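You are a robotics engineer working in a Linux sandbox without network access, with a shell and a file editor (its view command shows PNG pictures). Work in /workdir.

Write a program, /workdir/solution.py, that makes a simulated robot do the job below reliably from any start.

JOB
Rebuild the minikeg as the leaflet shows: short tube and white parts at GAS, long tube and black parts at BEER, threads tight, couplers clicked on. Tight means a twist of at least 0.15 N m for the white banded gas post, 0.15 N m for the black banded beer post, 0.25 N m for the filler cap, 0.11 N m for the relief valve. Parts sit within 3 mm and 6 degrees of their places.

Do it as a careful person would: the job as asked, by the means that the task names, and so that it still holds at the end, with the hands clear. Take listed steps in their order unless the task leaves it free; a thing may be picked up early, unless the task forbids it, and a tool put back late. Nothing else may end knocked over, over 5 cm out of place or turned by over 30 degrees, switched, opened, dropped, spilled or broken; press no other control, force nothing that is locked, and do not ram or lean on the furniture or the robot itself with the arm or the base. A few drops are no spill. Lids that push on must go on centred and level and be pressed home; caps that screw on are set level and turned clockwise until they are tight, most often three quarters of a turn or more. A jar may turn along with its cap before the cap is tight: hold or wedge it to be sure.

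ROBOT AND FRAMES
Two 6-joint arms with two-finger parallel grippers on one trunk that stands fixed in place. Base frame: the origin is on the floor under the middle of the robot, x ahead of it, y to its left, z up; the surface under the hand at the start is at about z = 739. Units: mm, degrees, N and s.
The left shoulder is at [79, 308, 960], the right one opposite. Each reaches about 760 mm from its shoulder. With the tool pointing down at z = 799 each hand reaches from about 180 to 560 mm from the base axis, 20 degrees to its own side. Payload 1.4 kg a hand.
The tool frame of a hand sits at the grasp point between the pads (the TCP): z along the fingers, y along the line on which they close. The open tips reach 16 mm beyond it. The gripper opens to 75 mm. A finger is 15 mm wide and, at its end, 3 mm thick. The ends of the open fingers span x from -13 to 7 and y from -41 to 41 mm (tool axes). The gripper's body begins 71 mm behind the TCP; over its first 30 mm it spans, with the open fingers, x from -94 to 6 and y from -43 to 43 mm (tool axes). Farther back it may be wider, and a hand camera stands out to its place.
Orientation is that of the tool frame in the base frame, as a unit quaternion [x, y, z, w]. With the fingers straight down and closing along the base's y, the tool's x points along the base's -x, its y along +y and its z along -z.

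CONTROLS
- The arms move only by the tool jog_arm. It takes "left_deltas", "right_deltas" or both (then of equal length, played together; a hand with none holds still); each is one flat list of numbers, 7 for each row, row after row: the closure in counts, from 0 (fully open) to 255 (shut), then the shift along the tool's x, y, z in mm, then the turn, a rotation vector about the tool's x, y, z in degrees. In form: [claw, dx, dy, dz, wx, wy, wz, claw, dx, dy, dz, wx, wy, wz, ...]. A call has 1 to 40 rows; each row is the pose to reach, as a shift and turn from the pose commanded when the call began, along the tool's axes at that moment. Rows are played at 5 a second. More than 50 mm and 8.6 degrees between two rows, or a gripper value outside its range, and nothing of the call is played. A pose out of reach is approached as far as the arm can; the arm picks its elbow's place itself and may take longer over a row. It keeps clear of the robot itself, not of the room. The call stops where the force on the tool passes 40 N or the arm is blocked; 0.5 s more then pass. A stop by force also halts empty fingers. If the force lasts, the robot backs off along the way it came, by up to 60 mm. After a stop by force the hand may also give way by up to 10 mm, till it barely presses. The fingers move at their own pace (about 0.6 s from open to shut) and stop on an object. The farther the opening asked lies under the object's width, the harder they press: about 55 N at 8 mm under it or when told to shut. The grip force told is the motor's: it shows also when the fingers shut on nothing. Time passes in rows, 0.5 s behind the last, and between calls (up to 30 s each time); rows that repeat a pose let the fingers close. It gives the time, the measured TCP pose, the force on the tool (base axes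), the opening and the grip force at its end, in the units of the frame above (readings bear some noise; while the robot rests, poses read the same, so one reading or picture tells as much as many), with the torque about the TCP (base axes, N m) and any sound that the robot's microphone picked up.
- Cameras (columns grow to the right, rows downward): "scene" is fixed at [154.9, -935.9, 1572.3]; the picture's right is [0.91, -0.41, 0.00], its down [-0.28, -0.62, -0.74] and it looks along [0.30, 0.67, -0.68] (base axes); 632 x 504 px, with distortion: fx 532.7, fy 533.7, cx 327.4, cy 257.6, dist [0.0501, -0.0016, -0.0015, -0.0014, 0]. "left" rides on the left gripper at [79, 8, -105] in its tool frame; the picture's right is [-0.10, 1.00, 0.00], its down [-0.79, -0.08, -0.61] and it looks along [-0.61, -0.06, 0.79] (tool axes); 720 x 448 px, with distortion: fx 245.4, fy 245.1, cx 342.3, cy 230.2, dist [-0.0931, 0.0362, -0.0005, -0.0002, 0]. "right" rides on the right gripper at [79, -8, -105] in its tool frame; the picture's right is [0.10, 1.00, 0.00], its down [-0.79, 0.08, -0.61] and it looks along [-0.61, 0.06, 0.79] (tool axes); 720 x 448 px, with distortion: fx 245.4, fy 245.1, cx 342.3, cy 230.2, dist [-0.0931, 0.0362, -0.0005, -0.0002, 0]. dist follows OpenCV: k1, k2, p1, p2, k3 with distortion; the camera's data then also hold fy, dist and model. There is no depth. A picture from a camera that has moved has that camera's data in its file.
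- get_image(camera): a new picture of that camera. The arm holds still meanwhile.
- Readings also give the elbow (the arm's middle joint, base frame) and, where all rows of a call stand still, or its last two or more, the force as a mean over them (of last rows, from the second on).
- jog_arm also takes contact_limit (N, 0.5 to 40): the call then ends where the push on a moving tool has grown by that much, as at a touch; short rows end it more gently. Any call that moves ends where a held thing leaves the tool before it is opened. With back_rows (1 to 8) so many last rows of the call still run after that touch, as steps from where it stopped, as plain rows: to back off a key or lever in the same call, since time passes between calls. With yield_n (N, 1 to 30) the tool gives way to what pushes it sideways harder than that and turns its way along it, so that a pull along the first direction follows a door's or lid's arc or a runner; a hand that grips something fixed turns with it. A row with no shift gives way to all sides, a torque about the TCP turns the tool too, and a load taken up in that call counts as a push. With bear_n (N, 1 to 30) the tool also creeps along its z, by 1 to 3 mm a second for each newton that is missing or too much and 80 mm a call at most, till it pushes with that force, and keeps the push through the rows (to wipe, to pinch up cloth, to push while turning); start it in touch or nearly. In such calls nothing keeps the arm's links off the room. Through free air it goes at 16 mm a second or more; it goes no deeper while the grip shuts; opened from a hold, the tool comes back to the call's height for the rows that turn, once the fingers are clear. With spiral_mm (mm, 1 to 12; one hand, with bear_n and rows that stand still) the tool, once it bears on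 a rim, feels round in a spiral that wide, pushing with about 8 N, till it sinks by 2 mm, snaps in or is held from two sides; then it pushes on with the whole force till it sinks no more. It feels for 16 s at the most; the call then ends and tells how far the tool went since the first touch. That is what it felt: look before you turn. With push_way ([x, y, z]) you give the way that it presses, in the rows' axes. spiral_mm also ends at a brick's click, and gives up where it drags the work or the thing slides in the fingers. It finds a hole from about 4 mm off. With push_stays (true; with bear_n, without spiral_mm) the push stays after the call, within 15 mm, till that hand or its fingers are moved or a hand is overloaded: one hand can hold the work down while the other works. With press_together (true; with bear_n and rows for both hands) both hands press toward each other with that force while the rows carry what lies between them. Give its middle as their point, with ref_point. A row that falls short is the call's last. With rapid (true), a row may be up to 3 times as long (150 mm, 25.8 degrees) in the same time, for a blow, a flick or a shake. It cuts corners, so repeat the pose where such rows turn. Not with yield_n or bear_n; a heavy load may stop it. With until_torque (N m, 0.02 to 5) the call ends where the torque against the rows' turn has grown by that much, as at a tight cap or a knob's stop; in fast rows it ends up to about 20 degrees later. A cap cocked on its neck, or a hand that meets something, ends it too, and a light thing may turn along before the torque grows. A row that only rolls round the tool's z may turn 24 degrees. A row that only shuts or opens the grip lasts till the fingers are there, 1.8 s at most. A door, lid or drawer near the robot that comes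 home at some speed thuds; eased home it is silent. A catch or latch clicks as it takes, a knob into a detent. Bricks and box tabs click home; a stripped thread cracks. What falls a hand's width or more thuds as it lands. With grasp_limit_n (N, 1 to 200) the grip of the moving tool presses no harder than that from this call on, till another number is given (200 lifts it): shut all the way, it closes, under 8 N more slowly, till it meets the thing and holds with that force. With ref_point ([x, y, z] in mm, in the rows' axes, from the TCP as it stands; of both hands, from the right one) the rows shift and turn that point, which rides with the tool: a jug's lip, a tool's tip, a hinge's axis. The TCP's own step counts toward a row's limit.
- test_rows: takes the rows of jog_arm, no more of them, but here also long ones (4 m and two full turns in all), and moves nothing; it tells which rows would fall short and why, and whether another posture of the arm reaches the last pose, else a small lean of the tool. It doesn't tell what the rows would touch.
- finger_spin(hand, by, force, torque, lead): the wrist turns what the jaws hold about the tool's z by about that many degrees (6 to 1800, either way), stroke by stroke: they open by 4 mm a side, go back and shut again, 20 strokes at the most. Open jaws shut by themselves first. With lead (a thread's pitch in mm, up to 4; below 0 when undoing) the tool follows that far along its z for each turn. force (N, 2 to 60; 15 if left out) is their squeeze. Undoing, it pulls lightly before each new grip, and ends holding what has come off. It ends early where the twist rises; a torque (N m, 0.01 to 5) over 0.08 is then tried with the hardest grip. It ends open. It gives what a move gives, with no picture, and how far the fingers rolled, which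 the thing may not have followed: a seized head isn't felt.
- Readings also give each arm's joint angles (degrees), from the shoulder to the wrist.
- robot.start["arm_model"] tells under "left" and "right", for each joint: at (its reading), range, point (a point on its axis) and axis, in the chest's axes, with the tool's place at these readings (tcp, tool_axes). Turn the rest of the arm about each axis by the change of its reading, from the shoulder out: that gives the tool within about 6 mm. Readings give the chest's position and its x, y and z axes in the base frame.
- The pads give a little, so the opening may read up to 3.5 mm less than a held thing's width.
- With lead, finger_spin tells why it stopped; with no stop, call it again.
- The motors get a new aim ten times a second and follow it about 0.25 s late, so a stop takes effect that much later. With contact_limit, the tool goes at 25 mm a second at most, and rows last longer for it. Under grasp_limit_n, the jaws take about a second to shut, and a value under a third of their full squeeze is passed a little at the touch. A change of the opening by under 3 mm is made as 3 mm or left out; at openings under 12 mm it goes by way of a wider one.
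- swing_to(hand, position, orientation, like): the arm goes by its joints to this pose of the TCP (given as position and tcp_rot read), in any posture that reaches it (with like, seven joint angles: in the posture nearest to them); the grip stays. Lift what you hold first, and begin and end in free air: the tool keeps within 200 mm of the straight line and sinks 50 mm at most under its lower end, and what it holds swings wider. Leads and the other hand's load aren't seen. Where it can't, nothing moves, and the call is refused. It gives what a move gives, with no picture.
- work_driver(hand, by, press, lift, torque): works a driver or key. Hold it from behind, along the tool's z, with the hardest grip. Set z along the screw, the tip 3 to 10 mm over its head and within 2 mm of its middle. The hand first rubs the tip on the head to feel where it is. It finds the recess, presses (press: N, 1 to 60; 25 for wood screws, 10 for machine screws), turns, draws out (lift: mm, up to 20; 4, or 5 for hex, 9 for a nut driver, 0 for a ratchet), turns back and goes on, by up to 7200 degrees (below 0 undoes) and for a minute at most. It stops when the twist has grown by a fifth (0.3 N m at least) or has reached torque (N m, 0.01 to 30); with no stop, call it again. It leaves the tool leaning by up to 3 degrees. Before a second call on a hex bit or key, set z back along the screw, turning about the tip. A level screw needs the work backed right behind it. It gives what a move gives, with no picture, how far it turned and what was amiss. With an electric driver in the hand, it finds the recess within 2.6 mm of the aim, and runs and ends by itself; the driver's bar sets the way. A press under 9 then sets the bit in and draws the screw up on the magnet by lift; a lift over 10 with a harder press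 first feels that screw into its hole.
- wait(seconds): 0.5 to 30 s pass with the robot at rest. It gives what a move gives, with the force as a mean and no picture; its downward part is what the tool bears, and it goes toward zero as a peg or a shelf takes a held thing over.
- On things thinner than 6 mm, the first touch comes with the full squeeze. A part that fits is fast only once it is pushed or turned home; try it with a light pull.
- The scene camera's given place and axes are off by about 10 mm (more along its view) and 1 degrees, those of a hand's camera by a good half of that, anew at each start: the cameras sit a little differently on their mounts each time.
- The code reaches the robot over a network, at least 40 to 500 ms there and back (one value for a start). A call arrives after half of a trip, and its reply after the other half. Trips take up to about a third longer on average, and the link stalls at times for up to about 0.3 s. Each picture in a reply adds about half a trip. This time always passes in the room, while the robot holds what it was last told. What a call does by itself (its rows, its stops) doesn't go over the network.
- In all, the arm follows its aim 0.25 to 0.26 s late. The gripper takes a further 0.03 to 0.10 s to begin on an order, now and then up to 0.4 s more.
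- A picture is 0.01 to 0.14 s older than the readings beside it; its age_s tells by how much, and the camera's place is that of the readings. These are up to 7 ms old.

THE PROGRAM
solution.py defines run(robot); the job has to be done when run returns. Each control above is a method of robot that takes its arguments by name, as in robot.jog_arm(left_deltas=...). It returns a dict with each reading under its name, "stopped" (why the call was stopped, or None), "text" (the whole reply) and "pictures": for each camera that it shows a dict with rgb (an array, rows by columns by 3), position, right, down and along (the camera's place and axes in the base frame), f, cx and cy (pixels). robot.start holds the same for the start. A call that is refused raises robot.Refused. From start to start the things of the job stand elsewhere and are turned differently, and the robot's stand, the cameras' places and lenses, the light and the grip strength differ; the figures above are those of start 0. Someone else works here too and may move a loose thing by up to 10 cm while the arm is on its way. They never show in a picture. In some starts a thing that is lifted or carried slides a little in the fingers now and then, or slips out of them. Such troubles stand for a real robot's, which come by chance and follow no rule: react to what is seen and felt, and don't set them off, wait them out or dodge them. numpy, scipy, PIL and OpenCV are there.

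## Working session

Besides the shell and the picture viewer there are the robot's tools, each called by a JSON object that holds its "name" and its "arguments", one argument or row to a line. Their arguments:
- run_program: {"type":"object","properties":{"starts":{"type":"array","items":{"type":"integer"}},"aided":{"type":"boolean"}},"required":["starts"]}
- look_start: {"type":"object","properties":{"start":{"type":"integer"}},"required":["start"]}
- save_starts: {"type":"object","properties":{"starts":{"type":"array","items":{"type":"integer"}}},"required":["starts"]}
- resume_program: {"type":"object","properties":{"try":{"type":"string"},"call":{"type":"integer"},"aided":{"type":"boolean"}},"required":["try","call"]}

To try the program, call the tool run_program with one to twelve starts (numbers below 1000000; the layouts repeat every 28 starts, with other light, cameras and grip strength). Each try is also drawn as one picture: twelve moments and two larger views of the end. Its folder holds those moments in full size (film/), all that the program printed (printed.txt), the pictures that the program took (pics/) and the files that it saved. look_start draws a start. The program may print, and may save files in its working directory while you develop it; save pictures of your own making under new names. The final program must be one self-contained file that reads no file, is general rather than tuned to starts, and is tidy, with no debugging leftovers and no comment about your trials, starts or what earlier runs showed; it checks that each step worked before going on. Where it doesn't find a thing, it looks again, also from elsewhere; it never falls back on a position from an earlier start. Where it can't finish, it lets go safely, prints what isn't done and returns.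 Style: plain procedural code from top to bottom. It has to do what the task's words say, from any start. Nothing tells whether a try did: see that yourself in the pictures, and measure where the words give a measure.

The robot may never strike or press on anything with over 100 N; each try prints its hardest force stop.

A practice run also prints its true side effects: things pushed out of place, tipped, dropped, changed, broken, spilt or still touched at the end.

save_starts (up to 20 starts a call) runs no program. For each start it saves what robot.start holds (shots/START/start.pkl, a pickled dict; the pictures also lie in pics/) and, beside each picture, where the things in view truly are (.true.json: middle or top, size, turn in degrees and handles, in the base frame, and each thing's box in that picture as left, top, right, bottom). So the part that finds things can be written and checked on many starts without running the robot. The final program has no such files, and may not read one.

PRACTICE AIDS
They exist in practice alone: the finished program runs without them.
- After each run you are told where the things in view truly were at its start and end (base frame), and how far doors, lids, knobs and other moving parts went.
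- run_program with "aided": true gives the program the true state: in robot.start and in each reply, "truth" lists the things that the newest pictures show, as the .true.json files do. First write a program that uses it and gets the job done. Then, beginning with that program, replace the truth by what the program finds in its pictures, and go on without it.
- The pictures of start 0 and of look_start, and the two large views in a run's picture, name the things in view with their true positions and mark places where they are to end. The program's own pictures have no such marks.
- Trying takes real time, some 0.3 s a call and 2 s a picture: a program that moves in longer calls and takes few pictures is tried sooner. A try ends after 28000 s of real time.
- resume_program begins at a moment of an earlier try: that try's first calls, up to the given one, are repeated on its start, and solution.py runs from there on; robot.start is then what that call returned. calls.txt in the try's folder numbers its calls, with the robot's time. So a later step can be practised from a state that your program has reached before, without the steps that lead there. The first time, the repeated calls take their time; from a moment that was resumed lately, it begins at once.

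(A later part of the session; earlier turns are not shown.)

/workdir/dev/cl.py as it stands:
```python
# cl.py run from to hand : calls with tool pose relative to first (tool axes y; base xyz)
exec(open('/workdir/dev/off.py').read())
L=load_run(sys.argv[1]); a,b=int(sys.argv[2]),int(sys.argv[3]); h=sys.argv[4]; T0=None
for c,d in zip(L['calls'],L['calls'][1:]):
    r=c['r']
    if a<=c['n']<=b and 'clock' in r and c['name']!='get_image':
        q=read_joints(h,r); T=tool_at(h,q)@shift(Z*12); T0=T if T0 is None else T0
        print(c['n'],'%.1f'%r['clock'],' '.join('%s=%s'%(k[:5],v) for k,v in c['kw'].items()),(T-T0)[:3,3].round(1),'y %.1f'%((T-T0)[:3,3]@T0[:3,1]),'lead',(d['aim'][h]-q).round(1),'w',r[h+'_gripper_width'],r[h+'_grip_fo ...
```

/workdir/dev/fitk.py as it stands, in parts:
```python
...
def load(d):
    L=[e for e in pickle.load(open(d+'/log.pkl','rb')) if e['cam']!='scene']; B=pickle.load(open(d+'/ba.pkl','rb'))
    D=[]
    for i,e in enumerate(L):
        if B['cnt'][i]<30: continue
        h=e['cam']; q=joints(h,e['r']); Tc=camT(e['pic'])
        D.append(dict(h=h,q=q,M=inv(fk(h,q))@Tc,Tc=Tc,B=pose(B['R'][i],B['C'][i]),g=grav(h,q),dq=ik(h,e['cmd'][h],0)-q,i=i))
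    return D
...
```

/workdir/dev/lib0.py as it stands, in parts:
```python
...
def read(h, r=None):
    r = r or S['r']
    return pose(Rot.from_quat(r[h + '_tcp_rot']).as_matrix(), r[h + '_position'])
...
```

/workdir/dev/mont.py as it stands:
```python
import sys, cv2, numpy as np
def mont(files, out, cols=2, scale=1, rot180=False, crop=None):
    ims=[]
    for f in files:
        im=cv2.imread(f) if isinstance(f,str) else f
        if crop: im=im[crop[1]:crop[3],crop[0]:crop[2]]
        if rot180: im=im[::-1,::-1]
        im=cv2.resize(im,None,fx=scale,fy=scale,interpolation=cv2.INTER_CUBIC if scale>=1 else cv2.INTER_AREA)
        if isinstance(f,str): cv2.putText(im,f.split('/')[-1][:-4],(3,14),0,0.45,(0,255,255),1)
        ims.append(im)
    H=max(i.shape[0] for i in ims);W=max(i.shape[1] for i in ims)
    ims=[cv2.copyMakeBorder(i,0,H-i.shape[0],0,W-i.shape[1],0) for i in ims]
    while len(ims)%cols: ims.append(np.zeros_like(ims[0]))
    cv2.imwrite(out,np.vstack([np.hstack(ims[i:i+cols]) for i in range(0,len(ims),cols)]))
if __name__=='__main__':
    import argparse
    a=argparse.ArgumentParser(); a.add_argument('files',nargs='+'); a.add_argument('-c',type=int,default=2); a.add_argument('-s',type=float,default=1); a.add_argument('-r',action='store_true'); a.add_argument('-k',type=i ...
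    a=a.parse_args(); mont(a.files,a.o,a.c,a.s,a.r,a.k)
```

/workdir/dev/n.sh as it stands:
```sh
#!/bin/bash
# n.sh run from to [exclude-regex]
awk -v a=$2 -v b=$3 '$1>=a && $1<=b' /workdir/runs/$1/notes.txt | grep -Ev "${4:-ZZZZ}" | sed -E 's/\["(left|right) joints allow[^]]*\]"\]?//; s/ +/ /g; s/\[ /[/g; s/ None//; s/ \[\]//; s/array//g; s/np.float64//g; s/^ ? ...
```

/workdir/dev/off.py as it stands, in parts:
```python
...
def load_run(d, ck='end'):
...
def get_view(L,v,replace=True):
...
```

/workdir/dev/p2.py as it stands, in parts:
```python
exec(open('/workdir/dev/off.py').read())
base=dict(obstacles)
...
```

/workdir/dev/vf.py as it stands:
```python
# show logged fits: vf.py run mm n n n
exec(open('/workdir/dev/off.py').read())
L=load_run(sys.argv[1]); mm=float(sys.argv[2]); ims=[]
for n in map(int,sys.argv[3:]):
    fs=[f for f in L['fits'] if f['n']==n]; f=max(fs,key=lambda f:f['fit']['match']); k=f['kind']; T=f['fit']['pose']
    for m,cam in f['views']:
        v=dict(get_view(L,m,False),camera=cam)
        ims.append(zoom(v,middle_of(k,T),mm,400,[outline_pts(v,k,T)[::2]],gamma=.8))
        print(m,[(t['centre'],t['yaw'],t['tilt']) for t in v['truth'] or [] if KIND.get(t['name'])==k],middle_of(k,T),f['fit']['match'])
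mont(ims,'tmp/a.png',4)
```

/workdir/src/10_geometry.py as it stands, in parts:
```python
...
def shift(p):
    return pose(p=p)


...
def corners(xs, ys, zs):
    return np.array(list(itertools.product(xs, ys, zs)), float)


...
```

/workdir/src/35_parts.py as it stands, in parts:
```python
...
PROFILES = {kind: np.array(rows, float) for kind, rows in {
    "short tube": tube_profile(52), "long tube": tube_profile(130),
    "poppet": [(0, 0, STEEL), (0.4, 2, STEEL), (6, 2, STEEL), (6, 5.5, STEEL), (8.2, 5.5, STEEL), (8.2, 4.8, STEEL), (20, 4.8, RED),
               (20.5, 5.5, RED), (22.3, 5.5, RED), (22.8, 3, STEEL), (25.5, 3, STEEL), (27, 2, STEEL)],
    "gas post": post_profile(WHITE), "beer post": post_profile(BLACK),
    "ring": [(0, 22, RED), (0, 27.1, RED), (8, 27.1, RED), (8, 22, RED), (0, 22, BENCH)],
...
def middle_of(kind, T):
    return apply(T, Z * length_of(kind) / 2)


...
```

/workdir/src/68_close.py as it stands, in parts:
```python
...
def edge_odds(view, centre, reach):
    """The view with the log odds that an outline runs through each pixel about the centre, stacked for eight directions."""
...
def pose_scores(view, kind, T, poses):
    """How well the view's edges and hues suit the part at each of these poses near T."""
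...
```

{"name": "run_program", "arguments": {
  "starts": [0,1,9,10,11,12,13,14],
  "aided": true
}}

```text
start 0: the program ran to its end; ended at 1454 s after 713 calls; force stops 0; side effects: none; picture: runs/037_start0/film.png
truly, at the start (base frame, mm): minikeg middle [308.0, -129.0, 815.0], turned -174.0 degrees; short gas tube middle [618.0, 175.0, 744.0], turned 110.0 degrees; poppet valve middle [291.0, 188.0, 752.0], turned -104.0 degrees; long beer tube middle [542.0, 202.0, 810.0], turned -81.0 degrees; poppet valve middle [626.0, 143.0, 752.0], turned 164.0 degrees; sealing ring middle [599.0, -226.0, 743.0], turned 83.0 degrees; white banded gas post middle [470.0, -13.0, 752.0], turned -159.0 degrees; gas coupler middle [398.0, -272.0, 753.0], turned 159.0 degrees; black banded beer post middle [464.0, 301.0, 752.0], turned -51.0 degrees; beer coupler middle [355.0, -378.0, 753.0], turned -87.0 degrees; filler cap middle [476.0, -119.0, 753.0], turned -103.0 degrees; relief valve middle [618.0, -48.0, 749.0], turned -91.0 degrees; parts block middle [424.0, 135.0, 748.0], turned -93.0 degrees; tube rack middle [548.0, 171.0, 757.0], turned -81.0 degrees
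truly, at the end (base frame, mm): minikeg middle [308.0, -129.0, 815.0], turned -175.0 degrees; sealing ring middle [311.0, -165.0, 873.0], turned 88.0 degrees; gas coupler middle [353.0, -97.0, 924.0], turned 170.0 degrees; filler cap middle [311.0, -165.0, 891.0], turned -33.0 degrees; parts block middle [424.0, 135.0, 748.0], turned -93.0 degrees
Setback: the ring doesn't lie as it seemed to
The keg is rebuilt.
cpu 323 real 2747 calls 713 MB 413

start 1: the program ran to its end; ended at 1667 s after 903 calls; force stops 0; side effects: none; picture: runs/037_start1/film.png
truly, at the start (base frame, mm): minikeg middle [434.0, -54.0, 815.0], turned 49.0 degrees; short gas tube middle [603.0, 30.0, 765.0], turned 66.0 degrees; poppet valve middle [254.0, 35.0, 745.0], turned -14.0 degrees; long beer tube middle [595.0, 210.0, 810.0], turned -79.0 degrees; poppet valve middle [244.0, 102.0, 753.0], turned 23.0 degrees; sealing ring middle [250.0, 37.0, 743.0], turned 91.0 degrees; white banded gas post middle [272.0, 325.0, 752.0], turned -67.0 degrees; gas coupler middle [428.0, -236.0, 753.0], turned 158.0 degrees; black banded beer post middle [651.0, 319.0, 752.0], turned 64.0 degrees; beer coupler middle [522.0, -268.0, 753.0], turned 70.0 degrees; filler cap middle [328.0, -283.0, 753.0], turned -20.0 degrees; relief valve middle [475.0, 288.0, 750.0], turned 106.0 degrees; parts block middle [427.0, 195.0, 748.0], turned -90.0 degrees; tube rack middle [601.0, 179.0, 757.0], turned -79.0 degrees
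truly, at the end (base frame, mm): minikeg middle [433.0, -52.0, 815.0], turned 47.0 degrees; sealing ring middle [406.0, -28.0, 873.0], turned -114.0 degrees; white banded gas post middle [421.0, -106.0, 890.0], turned -152.0 degrees; gas coupler middle [421.0, -106.0, 924.0], turned -90.0 degrees; black banded beer post middle [486.0, -36.0, 890.0], turned 75.0 degrees; beer coupler middle [486.0, -36.0, 924.0], turned -52.0 degrees; filler cap middle [406.0, -27.0, 891.0], turned 16.0 degrees; relief valve middle [406.0, -27.0, 912.0], turned -19.0 degrees; parts block middle [427.0, 195.0, 748.0], turned -90.0 degrees
Setback: the cap isn't where it was
The keg is rebuilt.
cpu 345 real 3091 calls 903 MB 401

start 9: the program ran to its end; ended at 1942 s after 828 calls; force stops 0; side effects: none; picture: runs/037_start9/film.png
truly, at the start (base frame, mm): minikeg middle [388.0, -60.0, 811.0], turned 84.0 degrees; short gas tube middle [687.0, 81.0, 761.0], turned -46.0 degrees; poppet valve middle [462.0, 276.0, 749.0], turned -155.0 degrees; long beer tube middle [539.0, 216.0, 806.0], turned -103.0 degrees; poppet valve middle [621.0, 119.0, 749.0], turned 127.0 degrees; sealing ring middle [320.0, -245.0, 739.0], turned 64.0 degrees; white banded gas post middle [287.0, 87.0, 748.0], turned -31.0 degrees; gas coupler middle [584.0, -111.0, 749.0], turned 148.0 degrees; black banded beer post middle [282.0, 251.0, 748.0], turned -20.0 degrees; beer coupler middle [534.0, -298.0, 749.0], turned 160.0 degrees; filler cap middle [578.0, -203.0, 749.0], turned 59.0 degrees; relief valve middle [598.0, 66.0, 745.0], turned 46.0 degrees; parts block middle [434.0, 184.0, 744.0], turned -88.0 degrees; tube rack middle [531.0, 185.0, 753.0], turned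 -103.0 degrees
truly, at the end (base frame, mm): minikeg middle [386.0, -60.0, 811.0], turned 77.0 degrees; sealing ring middle [351.0, -53.0, 869.0], turned 25.0 degrees; white banded gas post middle [402.0, -114.0, 886.0], turned -156.0 degrees; gas coupler middle [402.0, -114.0, 920.0], turned 180.0 degrees; black banded beer post middle [424.0, -20.0, 886.0], turned 135.0 degrees; beer coupler middle [424.0, -20.0, 920.0], turned 151.0 degrees; filler cap middle [351.0, -52.0, 887.0], turned 31.0 degrees; relief valve middle [351.0, -52.0, 908.0], turned 104.0 degrees; parts block middle [434.0, 184.0, 744.0], turned -88.0 degrees
Setback: the cap isn't where it was
Setback: the gas coupler doesn't go into its place
The keg is rebuilt.
cpu 491 real 3443 calls 828 MB 401

start 10: the program ran to its end; ended at 1403 s after 597 calls; force stops 0; side effects: none; picture: runs/037_start10/film.png
truly, at the start (base frame, mm): minikeg middle [414.0, -147.0, 817.0], turned 162.0 degrees; short gas tube middle [563.0, 1.0, 767.0], turned -124.0 degrees; poppet valve middle [393.0, -1.0, 755.0], turned -98.0 degrees; long beer tube middle [445.0, 134.0, 812.0], turned -97.0 degrees; poppet valve middle [159.0, -70.0, 755.0], turned -22.0 degrees; sealing ring middle [184.0, -393.0, 745.0], turned -26.0 degrees; white banded gas post middle [245.0, 54.0, 754.0], turned 0.0 degrees; gas coupler middle [349.0, -378.0, 755.0], turned -20.0 degrees; black banded beer post middle [153.0, -130.0, 754.0], turned 115.0 degrees; beer coupler middle [441.0, -433.0, 755.0], turned -164.0 degrees; filler cap middle [249.0, -196.0, 755.0], turned 117.0 degrees; relief valve middle [310.0, 115.0, 752.0], turned -124.0 degrees; parts block middle [355.0, 102.0, 750.0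], turned -96.0 degrees; tube rack middle [442.0, 102.0, 759.0], turned -97.0 degrees; leaflet middle [627.0, -483.0, 874.0], turned -96.0 degrees
truly, at the end (base frame, mm): minikeg middle [414.0, -147.0, 817.0], turned 162.0 degrees; poppet valve middle [377.0, -105.0, 894.0], turned -91.0 degrees; sealing ring middle [184.0, -393.0, 745.0], turned -26.0 degrees; white banded gas post middle [468.0, -135.0, 892.0], turned -106.0 degrees; gas coupler middle [349.0, -378.0, 755.0], turned -20.0 degrees; beer coupler middle [441.0, -433.0, 755.0], turned -164.0 degrees; filler cap middle [249.0, -196.0, 755.0], turned 117.0 degrees; relief valve middle [310.0, 115.0, 752.0], turned -124.0 degrees
Setback: no way to take the beer post
Setback: no way to take the beer post
Setback: no way to take the beer post
Setback: no way to take the beer post
Setback: no way to take the beer post
Setback: no way to take the beer post
Giving up: no way to take the beer post
Not done: beer post, ring, cap, valve, gas coupler, beer coupler
cpu 998 real 2778 calls 597 MB 393

start 11: the program ran to its end; ended at 1902 s after 950 calls; force stops 0; side effects: none; picture: runs/037_start11/film.png
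truly, at the start (base frame, mm): minikeg middle [412.0, -186.0, 820.0], turned -22.0 degrees; short gas tube middle [685.0, -44.0, 770.0], turned -4.0 degrees; poppet valve middle [622.0, -134.0, 758.0], turned 40.0 degrees; long beer tube middle [731.0, 71.0, 815.0], turned -79.0 degrees; poppet valve middle [677.0, -74.0, 758.0], turned -8.0 degrees; sealing ring middle [516.0, -587.0, 748.0], turned 122.0 degrees; white banded gas post middle [479.0, -28.0, 757.0], turned 78.0 degrees; gas coupler middle [555.0, -255.0, 758.0], turned 100.0 degrees; black banded beer post middle [390.0, 118.0, 757.0], turned -149.0 degrees; beer coupler middle [444.0, -439.0, 758.0], turned 111.0 degrees; filler cap middle [530.0, -460.0, 758.0], turned 138.0 degrees; relief valve middle [568.0, 122.0, 754.0], turned -38.0 degrees; parts block middle [517.0, 87.0, 753.0], turned -97.0 degrees
truly, at the end (base frame, mm): minikeg middle [411.0, -183.0, 820.0], turned -24.0 degrees; sealing ring middle [425.0, -150.0, 878.0], turned -163.0 degrees; white banded gas post middle [356.0, -188.0, 895.0], turned 177.0 degrees; gas coupler middle [356.0, -188.0, 929.0], turned -97.0 degrees; black banded beer post middle [443.0, -228.0, 895.0], turned -28.0 degrees; beer coupler middle [443.0, -228.0, 929.0], turned -104.0 degrees; filler cap middle [426.0, -150.0, 896.0], turned 174.0 degrees; relief valve middle [426.0, -150.0, 917.0], turned 179.0 degrees
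Setback: the fingers missed the long tube
Setback: the fingers missed the long tube
Setback: the fingers missed the long tube
Setback: the beer post sits too high
The keg is rebuilt.
cpu 503 real 3283 calls 950 MB 405

start 12: the program ran to its end; ended at 1360 s after 737 calls; force stops 0; side effects: none; picture: runs/037_start12/film.png
truly, at the start (base frame, mm): minikeg middle [397.0, -38.0, 811.0], turned 170.0 degrees; short gas tube middle [438.0, 77.0, 761.0], turned 150.0 degrees; poppet valve middle [592.0, 61.0, 748.0], turned -133.0 degrees; long beer tube middle [716.0, 241.0, 806.0], turned -114.0 degrees; poppet valve middle [380.0, 99.0, 748.0], turned -112.0 degrees; sealing ring middle [346.0, -360.0, 739.0], turned 51.0 degrees; white banded gas post middle [591.0, -32.0, 747.0], turned -20.0 degrees; gas coupler middle [496.0, -262.0, 748.0], turned -40.0 degrees; black banded beer post middle [398.0, 241.0, 747.0], turned -58.0 degrees; beer coupler middle [457.0, -392.0, 748.0], turned 70.0 degrees; filler cap middle [366.0, -248.0, 749.0], turned -149.0 degrees; relief valve middle [458.0, 366.0, 745.0], turned 54.0 degrees; parts block middle [487.0, 221.0, 744.0], turned -96.0 degrees
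truly, at the end (base frame, mm): minikeg middle [396.0, -37.0, 811.0], turned 170.0 degrees; sealing ring middle [390.0, -73.0, 869.0], turned 37.0 degrees; white banded gas post middle [449.0, -18.0, 886.0], turned -103.0 degrees; gas coupler middle [449.0, -18.0, 919.0], turned -58.0 degrees; black banded beer post middle [354.0, -1.0, 886.0], turned 139.0 degrees; beer coupler middle [354.0, -1.0, 919.0], turned 170.0 degrees; filler cap middle [390.0, -73.0, 887.0], turned 144.0 degrees; relief valve middle [390.0, -73.0, 908.0], turned 110.0 degrees; parts block middle [487.0, 221.0, 744.0], turned -96.0 degrees
The keg is rebuilt.
cpu 300 real 2665 calls 737 MB 393

start 13: the program ran to its end; ended at 2090 s after 1144 calls; force stops 0; side effects: none; picture: runs/037_start13/film.png
truly, at the start (base frame, mm): minikeg middle [477.0, -109.0, 824.0], turned -85.0 degrees; short gas tube middle [736.0, 50.0, 774.0], turned -79.0 degrees; poppet valve middle [314.0, 46.0, 762.0], turned -120.0 degrees; long beer tube middle [583.0, 99.0, 819.0], turned -92.0 degrees; sealing ring middle [563.0, -247.0, 752.0], turned 179.0 degrees; white banded gas post middle [390.0, 180.0, 761.0], turned 172.0 degrees; gas coupler middle [650.0, -388.0, 762.0], turned -15.0 degrees; black banded beer post middle [303.0, -77.0, 761.0], turned -64.0 degrees; beer coupler middle [496.0, -491.0, 762.0], turned -176.0 degrees; filler cap middle [670.0, -520.0, 762.0], turned 81.0 degrees; relief valve middle [395.0, 27.0, 759.0], turned 143.0 degrees; parts block middle [479.0, 119.0, 757.0], turned -82.0 degrees
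truly, at the end (base frame, mm): minikeg middle [476.0, -106.0, 824.0], turned -90.0 degrees; sealing ring middle [512.0, -107.0, 882.0], turned -178.0 degrees; white banded gas post middle [448.0, -58.0, 899.0], turned -176.0 degrees; gas coupler middle [448.0, -58.0, 933.0], turned -180.0 degrees; black banded beer post middle [448.0, -154.0, 899.0], turned -89.0 degrees; beer coupler middle [448.0, -154.0, 933.0], turned -88.0 degrees; filler cap middle [512.0, -106.0, 900.0], turned 140.0 degrees; relief valve middle [512.0, -106.0, 921.0], turned -47.0 degrees
Setback: out of reach for the left arm
Setback: the short tube doesn't lie as it seemed to
Setback: the valve doesn't lie as it seemed to
Setback: no way to take the valve
Setback: the valve doesn't lie as it seemed to
Setback: the valve isn't where it was
The keg is rebuilt.
cpu 411 real 3708 calls 1144 MB 442

start 14: the program ran to its end; ended at 2894 s after 1229 calls; force stops 0; side effects: none; picture: runs/037_start14/film.png
truly, at the start (base frame, mm): minikeg middle [409.0, 25.0, 812.0], turned -93.0 degrees; short gas tube middle [629.0, -11.0, 762.0], turned 65.0 degrees; poppet valve middle [609.0, 64.0, 750.0], turned -148.0 degrees; long beer tube middle [529.0, 232.0, 807.0], turned -69.0 degrees; poppet valve middle [252.0, 310.0, 750.0], turned -95.0 degrees; sealing ring middle [459.0, -145.0, 740.0], turned 153.0 degrees; white banded gas post middle [225.0, 81.0, 749.0], turned -115.0 degrees; gas coupler middle [559.0, -162.0, 750.0], turned 180.0 degrees; black banded beer post middle [327.0, 199.0, 749.0], turned 131.0 degrees; beer coupler middle [499.0, -272.0, 750.0], turned 143.0 degrees; filler cap middle [298.0, -241.0, 750.0], turned -59.0 degrees;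 relief valve middle [558.0, 2.0, 746.0], turned 23.0 degrees; parts block middle [416.0, 214.0, 745.0], turned -94.0 degrees; tube rack middle [541.0, 203.0, 754.0], turned -69.0 degrees
truly, at the end (base frame, mm): minikeg middle [409.0, 27.0, 812.0], turned -96.0 degrees; sealing ring middle [444.0, 23.0, 870.0], turned 111.0 degrees; white banded gas post middle [386.0, 77.0, 887.0], turned 178.0 degrees; gas coupler middle [386.0, 77.0, 921.0], turned 165.0 degrees; black banded beer post middle [377.0, -18.0, 887.0], turned -151.0 degrees; beer coupler middle [377.0, -18.0, 921.0], turned -73.0 degrees; filler cap middle [445.0, 23.0, 888.0], turned -22.0 degrees; relief valve middle [445.0, 23.0, 909.0], turned 1.0 degrees; parts block middle [416.0, 214.0, 745.0], turned -94.0 degrees
Setback: the gas poppet isn't where it was
Setback: the gas poppet isn't to be seen
Setback: the ring doesn't lie as it seemed to
Setback: the ring doesn't lie as it seemed to
Setback: the ring doesn't lie as it seemed to
Setback: the ring doesn't lie as it seemed to
The keg is rebuilt.
cpu 795 real 4436 calls 1229 MB 456
```

```bash
cd /workdir; for s in 0 1 9 11 13 14; do echo "== $s"; grep -B3 "TROUBLE" runs/037_start$s/notes.txt | grep -v "anchor\|^--\|box\|^ \[" | sed -E 's/ +/ /g; s/\[ /[/g; s/array//g; s/np.float64//g; s/np.int64//g; s/^ ?([0-9]+) [0-9.]+/\1/' | cut -c1-120; done
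```

```text
== 0
394 CHECKPOINT beer post
394 PLAN ring ('right', ([15, 0]), (8.5)) ('right', ([15, 0]), (8.5))
397 pick fit ring 267.49 [1.27 -0.8 0.31 -0.34 0.45 0. ]
397 TROUBLE the ring doesn't lie as it seemed to
== 1
506 CHECKPOINT ring
506 PLAN cap ('right', ([15, 0]), (4.6)) ('right', ([15, 0]), (4.6))
510 pick fit cap -35.38 [-8.03 -5.51 -0.12 -0.05 -0.08 -0. ]
510 TROUBLE the cap isn't where it was
== 9
417 CHECKPOINT ring
417 PLAN cap ('right', ([0, 0]), (4.4)) ('right', ([0, 0]), (4.4))
421 pick fit cap -37.35 [-1.56 -8.16 0.12 -0.04 -0.08 0. ]
421 TROUBLE the cap isn't where it was
704 held fit -4.77 [1.15 0.87 -1.12 0.16 -0.5 0.04]
704 versus gas coupler end [-46.14 -34.79 63.25] tilt 0/2 err [-3.68 3.75 9.75]
705 TROUBLE the gas coupler doesn't go into its place
== 11
108 pick fit long tube 82.88 [-1.22 1.08 -1.6 -0.16 0. 0. ]
110 pick miss 0.75
111 at grasp [0.54 0.38 0.52 -0.49 0.38 -0.16] width 0.00
113 TROUBLE the fingers missed the long tube
172 pick fit long tube 81.68 [-0.22 0.9 -2.09 -0.19 0.28 0. ]
174 pick miss 0.90
175 at grasp [0.42 -0.38 0.08 -0.38 0.21 0.16] width 0.00
177 TROUBLE the fingers missed the long tube
236 pick fit long tube 83.79 [0.95 1.71 -1.88 -0.39 0.12 -0. ]
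238 pick miss 0.67
239 at grasp [-0.33 1.03 -0.58 -0.27 0.14 0. ] width 0.00
241 TROUBLE the fingers missed the long tube
516 inspect beer post -14/2.5 93/12.6
516 versus beer post end [48.59 -28.04 12.64] tilt 14/14 err [-0.37 0.23 -0.44]
516 TROUBLE the beer post sits too high
== 13
67 PLAN short tube ('left', ([65, 0]), (9.5)) ('left', ([65, 0]), (9.5))
70 pick fit short tube 49.62 [0.38 0.31 -0.19 -0.07 -0.05 -0. ]
73 pick fit short tube 47.81 [0.15 0.15 -0.85 -0.25 -0.05 -0. ]
73 TROUBLE out of reach for the left arm
78 PLAN short tube ('left', ([65, 0]), (20.5)) ('left', ([66., 0., -2., -1., -0., -0.]), (6.2))
81 pick fit short tube 39.32 [0.98 -0.6 0.47 0.14 -0.16 -0. ]
81 TROUBLE the short tube doesn't lie as it seemed to
597 at grasp [-0.26 -0.74 -0.46 -0.02 0.82 0.25] width 19.70
603 PLAN valve ('right', ([-42, 0]), (8.7)) ('right', ([-42, 0]), (8.7))
607 pick fit valve 134.01 [-0.28 2.28 -1.49 0. 0.11 -0.35]
607 TROUBLE the valve doesn't lie as it seemed to
666 pick fit valve 207.61 [-5.07 0.71 -6.93 0. -0.66 -0.04]
670 pick miss 0.36
671 at grasp [-0.29 -0. 0.42 -0.09 -0.02 -0.24] width 19.90
677 TROUBLE no way to take the valve
725 survey 15 [] []
725 PLAN valve ('right', ([-42, 0]), (8.3)) ('right', ([-42, 0]), (8.3))
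728 pick fit valve 125.98 [-2.03 3.18 -0.89 -0. -0.17 -0.62]
728 TROUBLE the valve doesn't lie as it seemed to
743 at grasp [-0.83 -0.19 1.33 -0.27 -0.34 -0.13] width 19.90
749 PLAN valve ('right', ([-42, 0]), (7.1)) ('right', ([-42, 0]), (7.1))
753 pick fit valve -13.59 [-1.37 -11.06 0.23 -0. -0.16 1.28]
753 TROUBLE the valve isn't where it was
== 14
185 CHECKPOINT long tube
185 PLAN gas poppet ('left', ([0, 0]), (4.0)) ('left', ([0, 0]), (4.0))
189 pick fit gas poppet -6.56 [-2.85 4.83 -0.11 -0.04 0.04 -0. ]
189 TROUBLE the gas poppet isn't where it was
416 TROUBLE the gas poppet isn't to be seen
805 CHECKPOINT beer post
805 PLAN ring ('left', ([15, 0]), (9.2)) ('left', ([15, 0]), (9.2))
809 pick fit ring 188.70 [-1.61 0.9 0.02 1.11 -0.56 -0. ]
809 TROUBLE the ring doesn't lie as it seemed to
815 PLAN ring ('left', ([15, 0]), (9.0)) ('left', ([15, 0]), (9.0))
818 pick fit ring 192.84 [-0.8 -1.42 0.24 0.13 0.36 0. ]
818 TROUBLE the ring doesn't lie as it seemed to
824 PLAN ring ('left', ([15, 0]), (9.0)) ('left', ([15, 0]), (9.0))
827 pick fit ring 191.72 [0.42 0.29 0.01 0.15 0.05 0. ]
827 TROUBLE the ring doesn't lie as it seemed to
833 PLAN ring ('left', ([15, 0]), (9.0)) ('left', ([15, 0]), (9.0))
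836 pick fit ring 190.60 [0.18 -0.16 -0.07 -0.06 0.22 -0. ]
836 TROUBLE the ring doesn't lie as it seemed to
```

```bash
cd /workdir && dev/n.sh 037_start11 100 310 "anchor|box|^ \[|survey|LID" | head -32; python3 dev/vf.py 037_start11 80 105 108 172 300
```

```text
101 inspect short tube 16/-36.1 -30/15.3
101 CHECKPOINT in short tube
101 CHECKPOINT short tube
101 PLAN long tube ('left', ([65, 0]), (7.5)) ('left', ([65, 0]), (7.5))
105 pick fit long tube 50.76 [-3.63 4.73 -1.45 0.15 0.38 -0. ]
108 pick fit long tube 82.88 [-1.22 1.08 -1.6 -0.16 0. 0. ]
110 pick miss 0.75
111 at grasp [0.54 0.38 0.52 -0.49 0.38 -0.16] width 0.00
113 TROUBLE the fingers missed the long tube
166 PLAN long tube ('left', ([65, 0]), (7.5)) ('left', ([65, 0]), (7.5))
169 pick fit long tube 52.80 [-3.51 5.04 -1.64 -0.16 0.14 -0. ]
172 pick fit long tube 81.68 [-0.22 0.9 -2.09 -0.19 0.28 0. ]
174 pick miss 0.90
175 at grasp [0.42 -0.38 0.08 -0.38 0.21 0.16] width 0.00
177 TROUBLE the fingers missed the long tube
230 PLAN long tube ('left', ([65, 0]), (7.5)) ('left', ([65, 0]), (7.5))
233 pick fit long tube 47.84 [-4.72 4.66 -1.38 -0.02 0.26 -0. ]
236 pick fit long tube 83.79 [0.95 1.71 -1.88 -0.39 0.12 -0. ]
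238 pick miss 0.67
239 at grasp [-0.33 1.03 -0.58 -0.27 0.14 0. ] width 0.00
241 TROUBLE the fingers missed the long tube
296 PLAN long tube ('left', ([65, 0]), (7.5)) ('left', ([65, 0]), (7.5))
299 pick fit long tube 67.07 [1.02 -1.46 -1.14 -2.93 0.98 -0. ]
302 pick fit long tube 91.16 [-0.42 1.59 -0.97 0.24 0.01 0. ]
305 pick miss 1.15
306 at grasp [-0.44 -0. -0.6 -0.26 0.65 0.08] width 12.30
105 [([731.0, 71.0, 815.0], -79.0, 0)] [717.69  91.7  817.87] 50.75979376107765
108 [([731.0, 71.0, 815.0], -79.0, 0)] [717.87  92.88 817.23] 82.87735970592425
172 [([730.0, 71.0, 815.0], -78.0, 0)] [716.55  91.97 816.69] 81.68038692606247Traceback (most recent call last):
  File "/workdir/dev/vf.py", line 5, in <module>
    fs=[f for f in L['fits'] if f['n']==n]; f=max(fs,key=lambda f:f['fit']['match']); k=f['kind']; T=f['fit']['pose']
                                              ~~~^^^^^^^^^^^^^^^^^^^^^^^^^^^^^^^^^^^
ValueError: max() iterable argument is empty
```

```bash
cd /workdir && python3 dev/vf.py 037_start11 80 105 108 299 302 | cut -c1-100; python3 dev/cl.py 037_start11 106 112 left | cut -c1-160
```

```text
105 [([731.0, 71.0, 815.0], -79.0, 0)] [717.69  91.7  817.87] 50.75979376107765
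108 [([731.0, 71.0, 815.0], -79.0, 0)] [717.87  92.88 817.23] 82.87735970592425
299 [([734.0, 68.0, 815.0], -101.0, 4)] [727.9   87.74 818.18] 67.07492034188584
302 [([734.0, 68.0, 815.0], -101.0, 4)] [727.75  89.46 817.96] 91.1561721007291
106 211.9 left_=1 [0. 0. 0.] y 0.0 lead [ 0.1  0.7 -0.8 -0.4  0.5 -0. ] w 28.3 0.1 F [-6.8, 2.3, 0.2]  
107 213.6 left_=5 [  3.4   3.7 -19.4] y 4.6 lead [ 0.2  0.9 -0.7 -0.8  0.5  0.3] w 28.3 0.0 F [-8.3, 1.0, 0.3]  
109 216.5 left_=8 [  3.    2.4 -45. ] y 3.1 lead [-0.3  0.8  0.3 -0.4 -0.7 -0.6] w 28.3 0.0 F [1.3, 0.6, 1.6]  
110 217.5 left_=2 [  3.    1.3 -45.2] y 2.1 lead [-0.2  0.9  0.1 -0.3  0.3 -0.3] w 28.3 0.0 F [0.6, 0.1, 1.2]  
111 219.0 left_=1 grasp=40 [  2.9   0.8 -45.3] y 1.6 lead [-0.2  0.9 -0.  -0.1  0.  -0.3] w 0.0 2.4 F [-3.8, 1.8, 1.5]  
112 220.0 left_=1 [  2.9   0.8 -45.3] y 1.6 lead [-0.2  0.9  0.  -0.1  0.1 -0.2] w 28.0 0.0 F [-2.6, 1.3, 1.6]  
```

View /workdir/tmp/a.png

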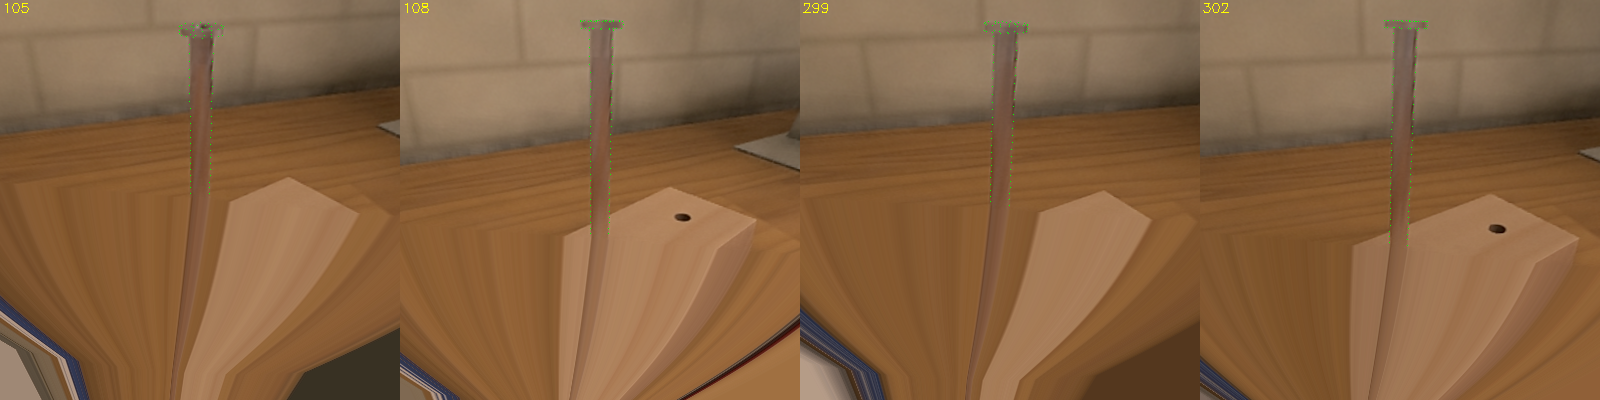

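```bash
cd /workdir && cat > tmp/t.py <<'E'
exec(open('/workdir/dev/off.py').read())
rs=[3.6,3.7,3.8,3.9,4.0,4.1,4.2]; fs=[6.6,6.8,7.0,7.2,7.4,7.6]
A=[];B=[]
for run in ('037_start1','037_start9','037_start11','037_start12','037_start13','037_start14'):
    L=load_run(run); seen=set()
    for f in L['fits']:
        k=f['kind']
        if k=='long tube' and len(f['views'])==2 and f['fit']['match']>30 and f['n'] not in seen and len(seen)<2:
            seen.add(f['n']); T=f['fit']['pose']
            vs=[]
            for m,cam in f['views']:
                v=dict(get_view(L,m,False),camera=cam); vs.append(edge_odds(v,middle_of(k,T),100))
            st=np.linspace(-1,1,11); P=np.array([shift(o)@T for o in corners(st,st,[-1,-.5,0,.5,1])])
            def sc(r,fl):
                PROFILES[k][1:3,1]=r; PROFILES[k][3:5,1]=fl
                return sum(pose_scores(v,k,T,P).max() for v in vs)
            A.append([sc(r,7) for r in rs]); B.append([sc(3.8,fl) for fl in fs])
print(np.mean(A,0),np.argmax(A,1)); print(np.mean(B,0),np.argmax(B,1))
E
python3 tmp/t.py; dev/n.sh 037_start9 672 760 "anchor|box|^ \[" | head -40
```

```text
[129.68 133.05 131.27 123.88 110.37  91.72  69.33] [1 1 0 0 1 0 1 1 2 2 0 0]
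[131.73 132.19 131.27 130.18 129.   128.96] [1 1 0 1 1 1 1 1 1 1 2 1]
672 pick miss 0.49
673 at grasp [0.06 0.3 0.1 -0.05 0.02 0.06] width 26.70
680 held fit 0.12 [0.99 0.47 -0.93 -0.3 2.41 -0.91]
680 versus gas coupler end [-44.39 -32.16 56.97] tilt 3/5 err [-3.8 6.4 10.43]
688 held fit 16.20 [-2.85 0.95 5.8 -1.15 -1.4 -6.19]
688 versus gas coupler end [-50.7 -30.1 49.98] tilt 6/4 err [-6.19 8.59 -0.68]
696 held fit -4.76 [1.13 0.68 -1.01 -0.13 2.61 -0.12]
696 versus gas coupler end [-43.96 -33.07 54.74] tilt 3/2 err [-3.05 6.71 11.2 ]
704 held fit -4.77 [1.15 0.87 -1.12 0.16 -0.5 0.04]
704 versus gas coupler end [-46.14 -34.79 63.25] tilt 0/2 err [-3.68 3.75 9.75]
705 TROUBLE the gas coupler doesn't go into its place
725 RELOCATE [-0.82 2.17 0.16 0.14 -0.12 -7.63]
725 PLAN gas coupler ('left', ([-55, 0]), (6.9)) ('left', ([-55, 0]), (6.9))
729 pick fit gas coupler 66.89 [-1.87 0.7 2.04 -0. 0.34 0.66]
732 pick fit gas coupler 67.26 [0.58 -0.39 0.51 0. 0.42 -0.08]
734 pick miss 1.09
735 at grasp [-0.08 0.62 0.04 -0.17 -0.01 -0.09] width 26.20
742 held fit 43.43 [-0.22 0.3 1.57 -0.24 0.95 -0.07]
742 versus gas coupler end [-48.83 -30.16 53.26] tilt 1/1 err [-0.36 -1.13 -0.25]
746 held fit 40.64 [0.44 0.39 -0.05 -0.36 0.23 -0.34]
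746 versus gas coupler end [-47.78 -27.81 43.11] tilt 1/0 err [-0.93 -1.34 -0.4 ]
747 lower 31 tip [-0.2 -0.3 35.55] axis [1.49 1.06] F [-0.2, 0.5, 1.6] w 25.90
749 held fit 43.82 [0.15 0.26 -0.22 -0.29 0.77 -0.53]
749 versus gas coupler end [-49.16 -29.1 36.72] tilt 3/1 err [-1.25 -0.79 0.19]
750 lower 25 tip [-1.26 -1.72 27.31] axis [2.19 2.72] F [1.1, -5.6, 1.7] w 25.90
754 inspect gas coupler 84/26.6 -11/31.7
754 versus gas coupler end [-49.11 -29.17 26.55] tilt 3/0 err [0.04 -0.87 0.02]
754 CHECKPOINT in gas coupler
```

```bash
cd /workdir && cat > dev/km.py <<'E'
import pickle,sys,numpy as np
for run in sys.argv[1:]:
    L=pickle.load(open('/workdir/runs/%s/log.pkl'%run,'rb'))
    ck=[(int(l.split()[0]),l.split('CHECKPOINT ')[1].strip()) for l in open('/workdir/runs/%s/notes.txt'%run) if 'CHECKPOINT' in l]
    ks=[(c['n'],np.r_[t['centre'][:2],t['yaw']]) for c in L['calls'] for t in c['r'].get('truth') or [] if t['name']=='minikeg']
    last=ks[0][1]; o=[]
    for n,tag in ck:
        k=[x for m,x in ks if m<=n][-1]
        if np.abs(k-last).max()>0: o.append('%s:%d,%d,%d°'%(tag,*(k-last)))
        last=k
    print(run,*o,sep=' | ')
E
python3 dev/km.py 037_start{0,1,9,11,12,13,14} 035_start{2,7}; grep -n "CHECKPOINT" runs/037_start9/notes.txt | tail -9 | cut -c1-60
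```

```text
037_start0 | cap:-1,0,-1° | valve:1,0,0°
037_start1 | gas post:0,-1,0° | beer post:0,1,0° | cap:-1,2,-2°
037_start9 | beer post:0,1,1° | cap:-2,-1,-9° | valve:0,-1,1° | gas coupler:0,1,0°
037_start11 | gas post:-1,0,0° | beer post:1,0,0° | cap:-1,3,-2° | valve:0,1,0° | beer coupler:0,-1,0°
037_start12 | beer post:-1,1,0°
037_start13 | beer post:0,0,-1° | cap:-1,3,-4°
037_start14 | cap:1,2,-3° | gas coupler:-1,0,0°
035_start2 | beer post:1,0,0° | in cap:-1,0,0° | cap:0,1,-1° | valve:0,1,0°
035_start7 | beer post:0,0,-1°
264: 505 1103.2 CHECKPOINT in cap
288: 558 1225.4 CHECKPOINT cap
316: 606 1339.3 CHECKPOINT in valve
345: 665 1484.8 CHECKPOINT valve
392: 754 1798.9 CHECKPOINT in gas coupler
401: 769 1824.8 CHECKPOINT gas coupler
425: 803 1900.5 CHECKPOINT in beer coupler
436: 823 1931.7 CHECKPOINT beer coupler
437: 828 1941.5 CHECKPOINT end
```

```bash
cd /workdir && dev/n.sh 037_start9 505 558 "anchor|versus" | tail -14; dev/n.sh 037_start13 1 2000 "anchor|versus" | grep -B12 "CHECKPOINT cap" | cut -c1-120; dev/n.sh 037_start12 1 2000 "anchor|versus" | grep -B9 "CHECKPOINT cap"
```

```text
526 TRUTH filler cap [0.22 36.22 11. ] tilt 0 yaw 139.00
530 turned 836.20 53.20 [-2.3, -0.2, -2.4] [0.09, -0.22, 0.07] False
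532 TRUTH filler cap [-0.42 36.22 10. ] tilt 0 yaw -70.00
537 turned 1045.69 52.90 [-5.8, -4.6, 0.5] [0.06, -0.13, 0.13] False
539 TRUTH filler cap [-0.42 36.22 8. ] tilt 0 yaw 80.00
543 turned 1089.21 52.10 [-1.6, 0.0, 0.5] [-0.1, 0.24, -0.48] True
545 TRUTH filler cap [0.34 36.88 8. ] tilt 0 yaw 33.00
549 test 5 [0.09, -0.08, 0.79] [-0.5, -2.3, 0.5] 5.55
549 turned 1089.08 52.90 [-0.5, -2.3, 0.5] [0.09, -0.08, 0.79] True
551 TRUTH filler cap [-0.7 35.9 8. ] tilt 0 yaw 31.00
554 inspect cap
558 inspect cap 37/7.8 41/7.9
558 CHECKPOINT cap
558 PLAN valve (None, np.int64(0), inf) ('left', ([119., 6., 1., 1., 2., -2.]), (9.2))
552 turned 837.42 53.00 [-6.1, -4.5, -1.6] [-0.27, 0.16, 0.09] False
554 TRUTH filler cap [-0.55 35.12 10. ] tilt 0 yaw 38.00
559 turned 941.59 53.20 [-6.0, -3.4, 0.5] [-0.37, 0.28, 0.08] False
561 TRUTH filler cap [-0.55 35.12 9. ] tilt 0 yaw -67.00
565 turned 1046.47 53.20 [-7.6, -5.4, -3.0] [-0.04, 0.03, 0.08] False
567 TRUTH filler cap [-0.55 35.12 8. ] tilt 0 yaw -172.00
572 turned 1089.75 52.80 [-1.7, -0.7, 1.1] [0.09, 0.0, -0.55] True
574 TRUTH filler cap [0. 36. 8.] tilt 0 yaw 142.00
578 test 5 [0.02, 0.08, 0.73] [9.6, 1.1, 2.1] 4.24
578 turned 1090.73 53.00 [9.6, 1.1, 2.1] [0.02, 0.08, 0.73] True
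580 TRUTH filler cap [0. 36. 8.] tilt 0 yaw 141.00
583 inspect cap 51/8.1 49/8.1
583 CHECKPOINT cap
493 TRUTH filler cap [-0.17 35.51 9. ] tilt 0 yaw 31.00
497 turned 1047.09 52.10 [-0.9, -0.2, -0.1] [-0.22, 0.26, 0.08] False
499 TRUTH filler cap [-0.17 35.51 8. ] tilt 0 yaw -178.00
504 turned 1089.58 52.10 [-1.3, 0.7, 0.8] [-0.07, -0.03, -0.3] True
506 TRUTH filler cap [-0.17 35.51 8. ] tilt 0 yaw 145.00
511 test 5 [-0.27, 0.34, 0.87] [4.9, 1.0, 3.0] 5.12
511 turned 1089.83 52.80 [4.9, 1.0, 3.0] [-0.27, 0.34, 0.87] True
513 TRUTH filler cap [-0.34 36.49 8. ] tilt 0 yaw 144.00
516 inspect cap 71/8.6 71/8.9
516 CHECKPOINT cap
```

```bash
cd /workdir && for k in "gas post" "beer post" cap valve; do echo "$k:"; for f in runs/03[4-7]*/notes.txt; do grep -v "anchor\|versus\|TRUTH\|inspect" $f | grep -B3 "CHECKPOINT $k\$" | grep "turned" | tail -2 | sed -E 's/.*turned ([0-9]+)\.[0-9]+ .*, ([-0-9.]+)\] (True|False).*/\1:\2/' | tr '\n' ' '; echo -n "| "; done | sed -E 's/(\| )+/| /g'; echo; done; grep -ih "crack" runs/03*/notes.txt | head -3
```

```text
gas post:
| 1091:0.31 | 1090:-0.26 1093:0.42 | 1066:-0.2 1069:0.3 | 1071:-0.26 1074:0.33 | 1070:-0.17 1073:0.31 | 1068:-0.16 1071:0.3 | 1295:0.33 | 1150:-0.29 1153:0.33 | 1076:-0.17 1080:0.3 | 1082:0.31 | 1084:0.32 | 1696:-0.21 1699:0.32 | 1078:-0.12 1080:0.55 | 1491:-0.24 1494:0.3 | 
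beer post:
| 1278:-0.15 1281:0.3 | 1287:-0.13 1289:0.58 | 1108:-0.23 1111:0.3 | 1072:-0.23 1075:0.33 | 1069:-0.27 1072:0.32 | 1067:-0.2 1071:0.31 | 1074:0.36 | 1290:0.3 | 1070:-0.26 1074:0.32 | 1080:0.32 | 1073:-0.26 1076:0.29 | 1069:0.29 | 
cap:
| 1082:-0.12 1083:0.59 | 1085:-0.39 1086:0.72 | 1086:-0.25 1088:0.55 | 1085:-0.16 1086:0.68 | 1082:-0.11 1083:0.63 | 1083:-0.12 1084:0.81 | 1086:-0.13 1087:0.69 | 1087:-0.11 1088:0.72 | 1089:-0.3 1089:0.87 | 1089:-0.55 1090:0.73 | 1083:-0.32 1083:0.82 | 1089:-0.48 1089:0.79 | 
valve:
| 1081:0.24 | 1095:-0.18 1098:0.43 | 1080:0.35 | 1075:-0.18 1078:0.25 | 1079:-0.08 1083:0.29 | 1087:0.3 | 1088:0.31 | 1073:-0.13 1076:0.27 | 1078:0.35 | 1074:-0.12 1078:0.25 | 1076:-0.17 1079:0.24 | 
```

```bash
cd /workdir && dev/n.sh 037_start9 552 705 "TRUTH|turned|test|pick|grasp" | grep -v versus | cut -c1-90 | head -48; cat runs/037_start{0,12}/notes.txt | grep anchor | tr -d '[]' | awk '{m+=$5; y+=$12^2; x+=$7^2+$8^2; n++; if($5<0.6) l++; if($5<0.5) k++} END{print n, m/n, sqrt(y/n), sqrt(x/n), l, k}'
```

```text
553 anchor left 0.00 0 [0. 0. 0. 0. 0. 0.]
554 anchor right 0.39 358 [-0.18 0.22 -2.86 0.3 0.06 -0.69]
554 inspect cap
557 anchor left 0.52 344 [-1.44 -2.81 0.43 0.02 -0.25 -3.04]
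558 anchor right 0.00 0 [0. 0. 0. 0. 0. 0.]
558 inspect cap 37/7.8 41/7.9
558 CHECKPOINT cap
558 PLAN valve (None, np.int64(0), inf) ('left', ([119., 6., 1., 1., 2., -2.]), (9.2))
574 PLAN valve ('left', ([-48, -12]), (9.2)) ('left', ([-48, -12]), (9.2))
590 anchor left 0.59 523 [-1.5 3.06 0.1 -0.07 -0.09 -7.61]
591 anchor right 0.48 464 [-1.59 -2.31 -1.43 -0.05 0.71 -1.58]
591 held fit 220.33 [1.22 0.23 -3.41 0.36 1.82 0.3 ]
595 anchor left 0.61 531 [-0.51 2.02 -0.11 -0.16 0.03 -7.61]
596 anchor right 0.48 458 [-0.64 -1.57 -2.25 0.19 0.62 -1.95]
596 held fit 213.55 [0.37 0.04 0.08 0.32 1.72 -0.06]
600 lower 29 tip [-0.24 -0.56 33.07] axis [-1.19 2.96] F [-0.3, -0.7, 1.9] w 19.40
601 anchor left 0.60 529 [-1.19 2.61 -0.25 -0.17 0.16 -7.69]
602 anchor right 0.49 452 [-1.67 -2.28 -1.3 0.02 0.85 -1.62]
602 held fit 214.47 [-0.09 0. 0.3 0.12 0.77 -0.12]
605 anchor left 0.59 539 [-1.2 2.75 -0.44 -0.08 0.01 -7.67]
606 anchor right 0.47 455 [-1.59 -2.46 -1.36 0.08 0.75 -1.18]
606 inspect valve 126/29.8 128/28.0
606 CHECKPOINT in valve
606 stroke right 15 10.00
652 anchor left 0.00 0 [0. 0. 0. 0. 0. 0.]
653 anchor right 0.49 470 [-2.44 -0.85 -3.28 0.4 0.36 -3.28]
653 inspect valve
656 anchor left 0.41 460 [-1.98 -3.09 -0.66 0.33 -0.41 -3.91]
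657 anchor right 0.00 0 [0. 0. 0. 0. 0. 0.]
657 inspect valve
660 anchor left 0.00 0 [0. 0. 0. 0. 0. 0.]
661 anchor right 0.38 421 [2.21 3.09 0.32 -0.16 0.79 -0.27]
661 inspect valve
664 anchor left 0.27 467 [-0.95 2.06 -0.83 -0.29 -0.43 -1.26]
665 anchor right 0.00 0 [0. 0. 0. 0. 0. 0.]
665 inspect valve
665 CHECKPOINT valve
665 PLAN gas coupler ('left', ([-48, -12]), (10.4)) ('left', ([-48, -12]), (10.4))
679 anchor left 0.52 377 [-0.33 1.24 -2.93 0.9 -0. -5.07]
680 anchor right 0.49 508 [-2.37 0.66 0.02 0.36 0.79 -4.95]
680 held fit 0.12 [0.99 0.47 -0.93 -0.3 2.41 -0.91]
687 anchor left 0.48 371 [-1.63 -0.04 -2.84 0.54 0.66 -3.64]
688 anchor right 0.48 458 [-1.43 -1.03 -1.78 0.2 0.49 -1.44]
688 held fit 16.20 [-2.85 0.95 5.8 -1.15 -1.4 -6.19]
695 anchor left 0.51 380 [-0.02 1.05 -3.18 0.84 -0.37 -5.08]
696 anchor right 0.53 505 [-2.65 -0.22 -0.45 0.05 0.73 -5.36]
696 held fit -4.76 [1.13 0.68 -1.01 -0.13 2.61 -0.12]
703 anchor left 0.53 411 [-0.05 1.97 -2.98 0.45 0.24 -6.16]
202 0.668119 0.430606 1.14497 48 6
```

```bash
cd /workdir && dev/n.sh 037_start14 1 620 "anchor|box|^ ?\[|held|lower|versus|grasp|miss|inspect" | cut -c1-150 | head -40
```

```text
66 platform 0.43 1017 [0.4 0. -2.09 0. 0. 0.05]
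66 room -4.00 170.00 635.00
66 survey 30 ['gas poppet', 'beer poppet'] [[555. 5. 747.]
76 survey 34 ['gas poppet', 'beer poppet', 'valve'] [[549. 178. 812.]
120 survey 54 ['beer poppet', 'beer post', 'valve'] [[329. 196. 751.]
120 CHECKPOINT survey
120 MAP ring 4 cap 2 gas pos 2 beer co 4 gas cou 2 short t 3 long tu 2 gas pop 142
120 PLAN short tube ('right', ([40, 0]), (6.5)) ('right', ([40, 0]), (6.5))
123 pick fit short tube 39.84 [1.35 1.09 -0.29 -0.07 0. -0. ]
126 pick fit short tube 43.05 [-0.09 -0.14 -0.12 0.05 -0.07 -0. ]
148 CHECKPOINT in short tube
148 CHECKPOINT short tube
148 PLAN long tube ('left', ([30, 0]), (5.5)) ('left', ([30, 0]), (5.5))
152 pick fit long tube 50.74 [0.58 0.18 -0.17 -0.08 -0.19 -0. ]
155 pick fit long tube 60.82 [-0.1 -0.01 -0.2 -0.03 0.07 -0. ]
185 CHECKPOINT in long tube
185 CHECKPOINT long tube
185 PLAN gas poppet ('left', ([0, 0]), (4.0)) ('left', ([0, 0]), (4.0))
189 pick fit gas poppet -6.56 [-2.85 4.83 -0.11 -0.04 0.04 -0. ]
189 TROUBLE the gas poppet isn't where it was
208 LID gas poppet 6 -33.36
242 survey 16 ['beer poppet', 'valve'] [[608. 66. 747.]
260 survey 23 ['beer poppet', 'valve'] [[608. 66. 747.]
311 survey 47 ['gas poppet', 'beer poppet', 'valve'] [[608. 66. 747.]
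314 pick fit ring 230.48 [0.9 -0.76 0.03 2.54 0.3 0. ]
317 pick fit ring 213.62 [-0.15 -0.02 0.41 -0.31 -0.39 -0. ]
360 survey 16 ['gas poppet', 'beer poppet', 'valve'] [[246. 312. 747.]
369 survey 20 ['gas poppet', 'beer poppet', 'valve'] [[246. 312. 747.]
416 survey 42 ['gas poppet', 'beer poppet', 'valve'] [[246. 312. 747.]
416 TROUBLE the gas poppet isn't to be seen
434 LID gas poppet 6 -2.70
468 survey 16 ['gas poppet', 'beer poppet'] [[555. 7. 747.]
482 survey 22 ['gas poppet', 'beer poppet'] [[555. 7. 747.]
529 survey 44 ['gas poppet', 'beer poppet', 'valve'] [[246. 314. 747.]
532 pick fit ring 238.97 [0.85 -0.02 1.64 2.77 -0.25 0. ]
535 pick fit ring 221.25 [1.01 0.37 1. -0.36 -0.23 0. ]
578 survey 16 [[555. 5. 747.]]
579 survey 16 [[555. 5. 747.]]
579 PLAN gas poppet ('left', ([0, 0]), (4.3)) ('left', ([0, 0]), (4.3))
582 pick fit gas poppet 51.53 [0.73 -1.05 -0.07 0.29 -0.09 -0. ]
```

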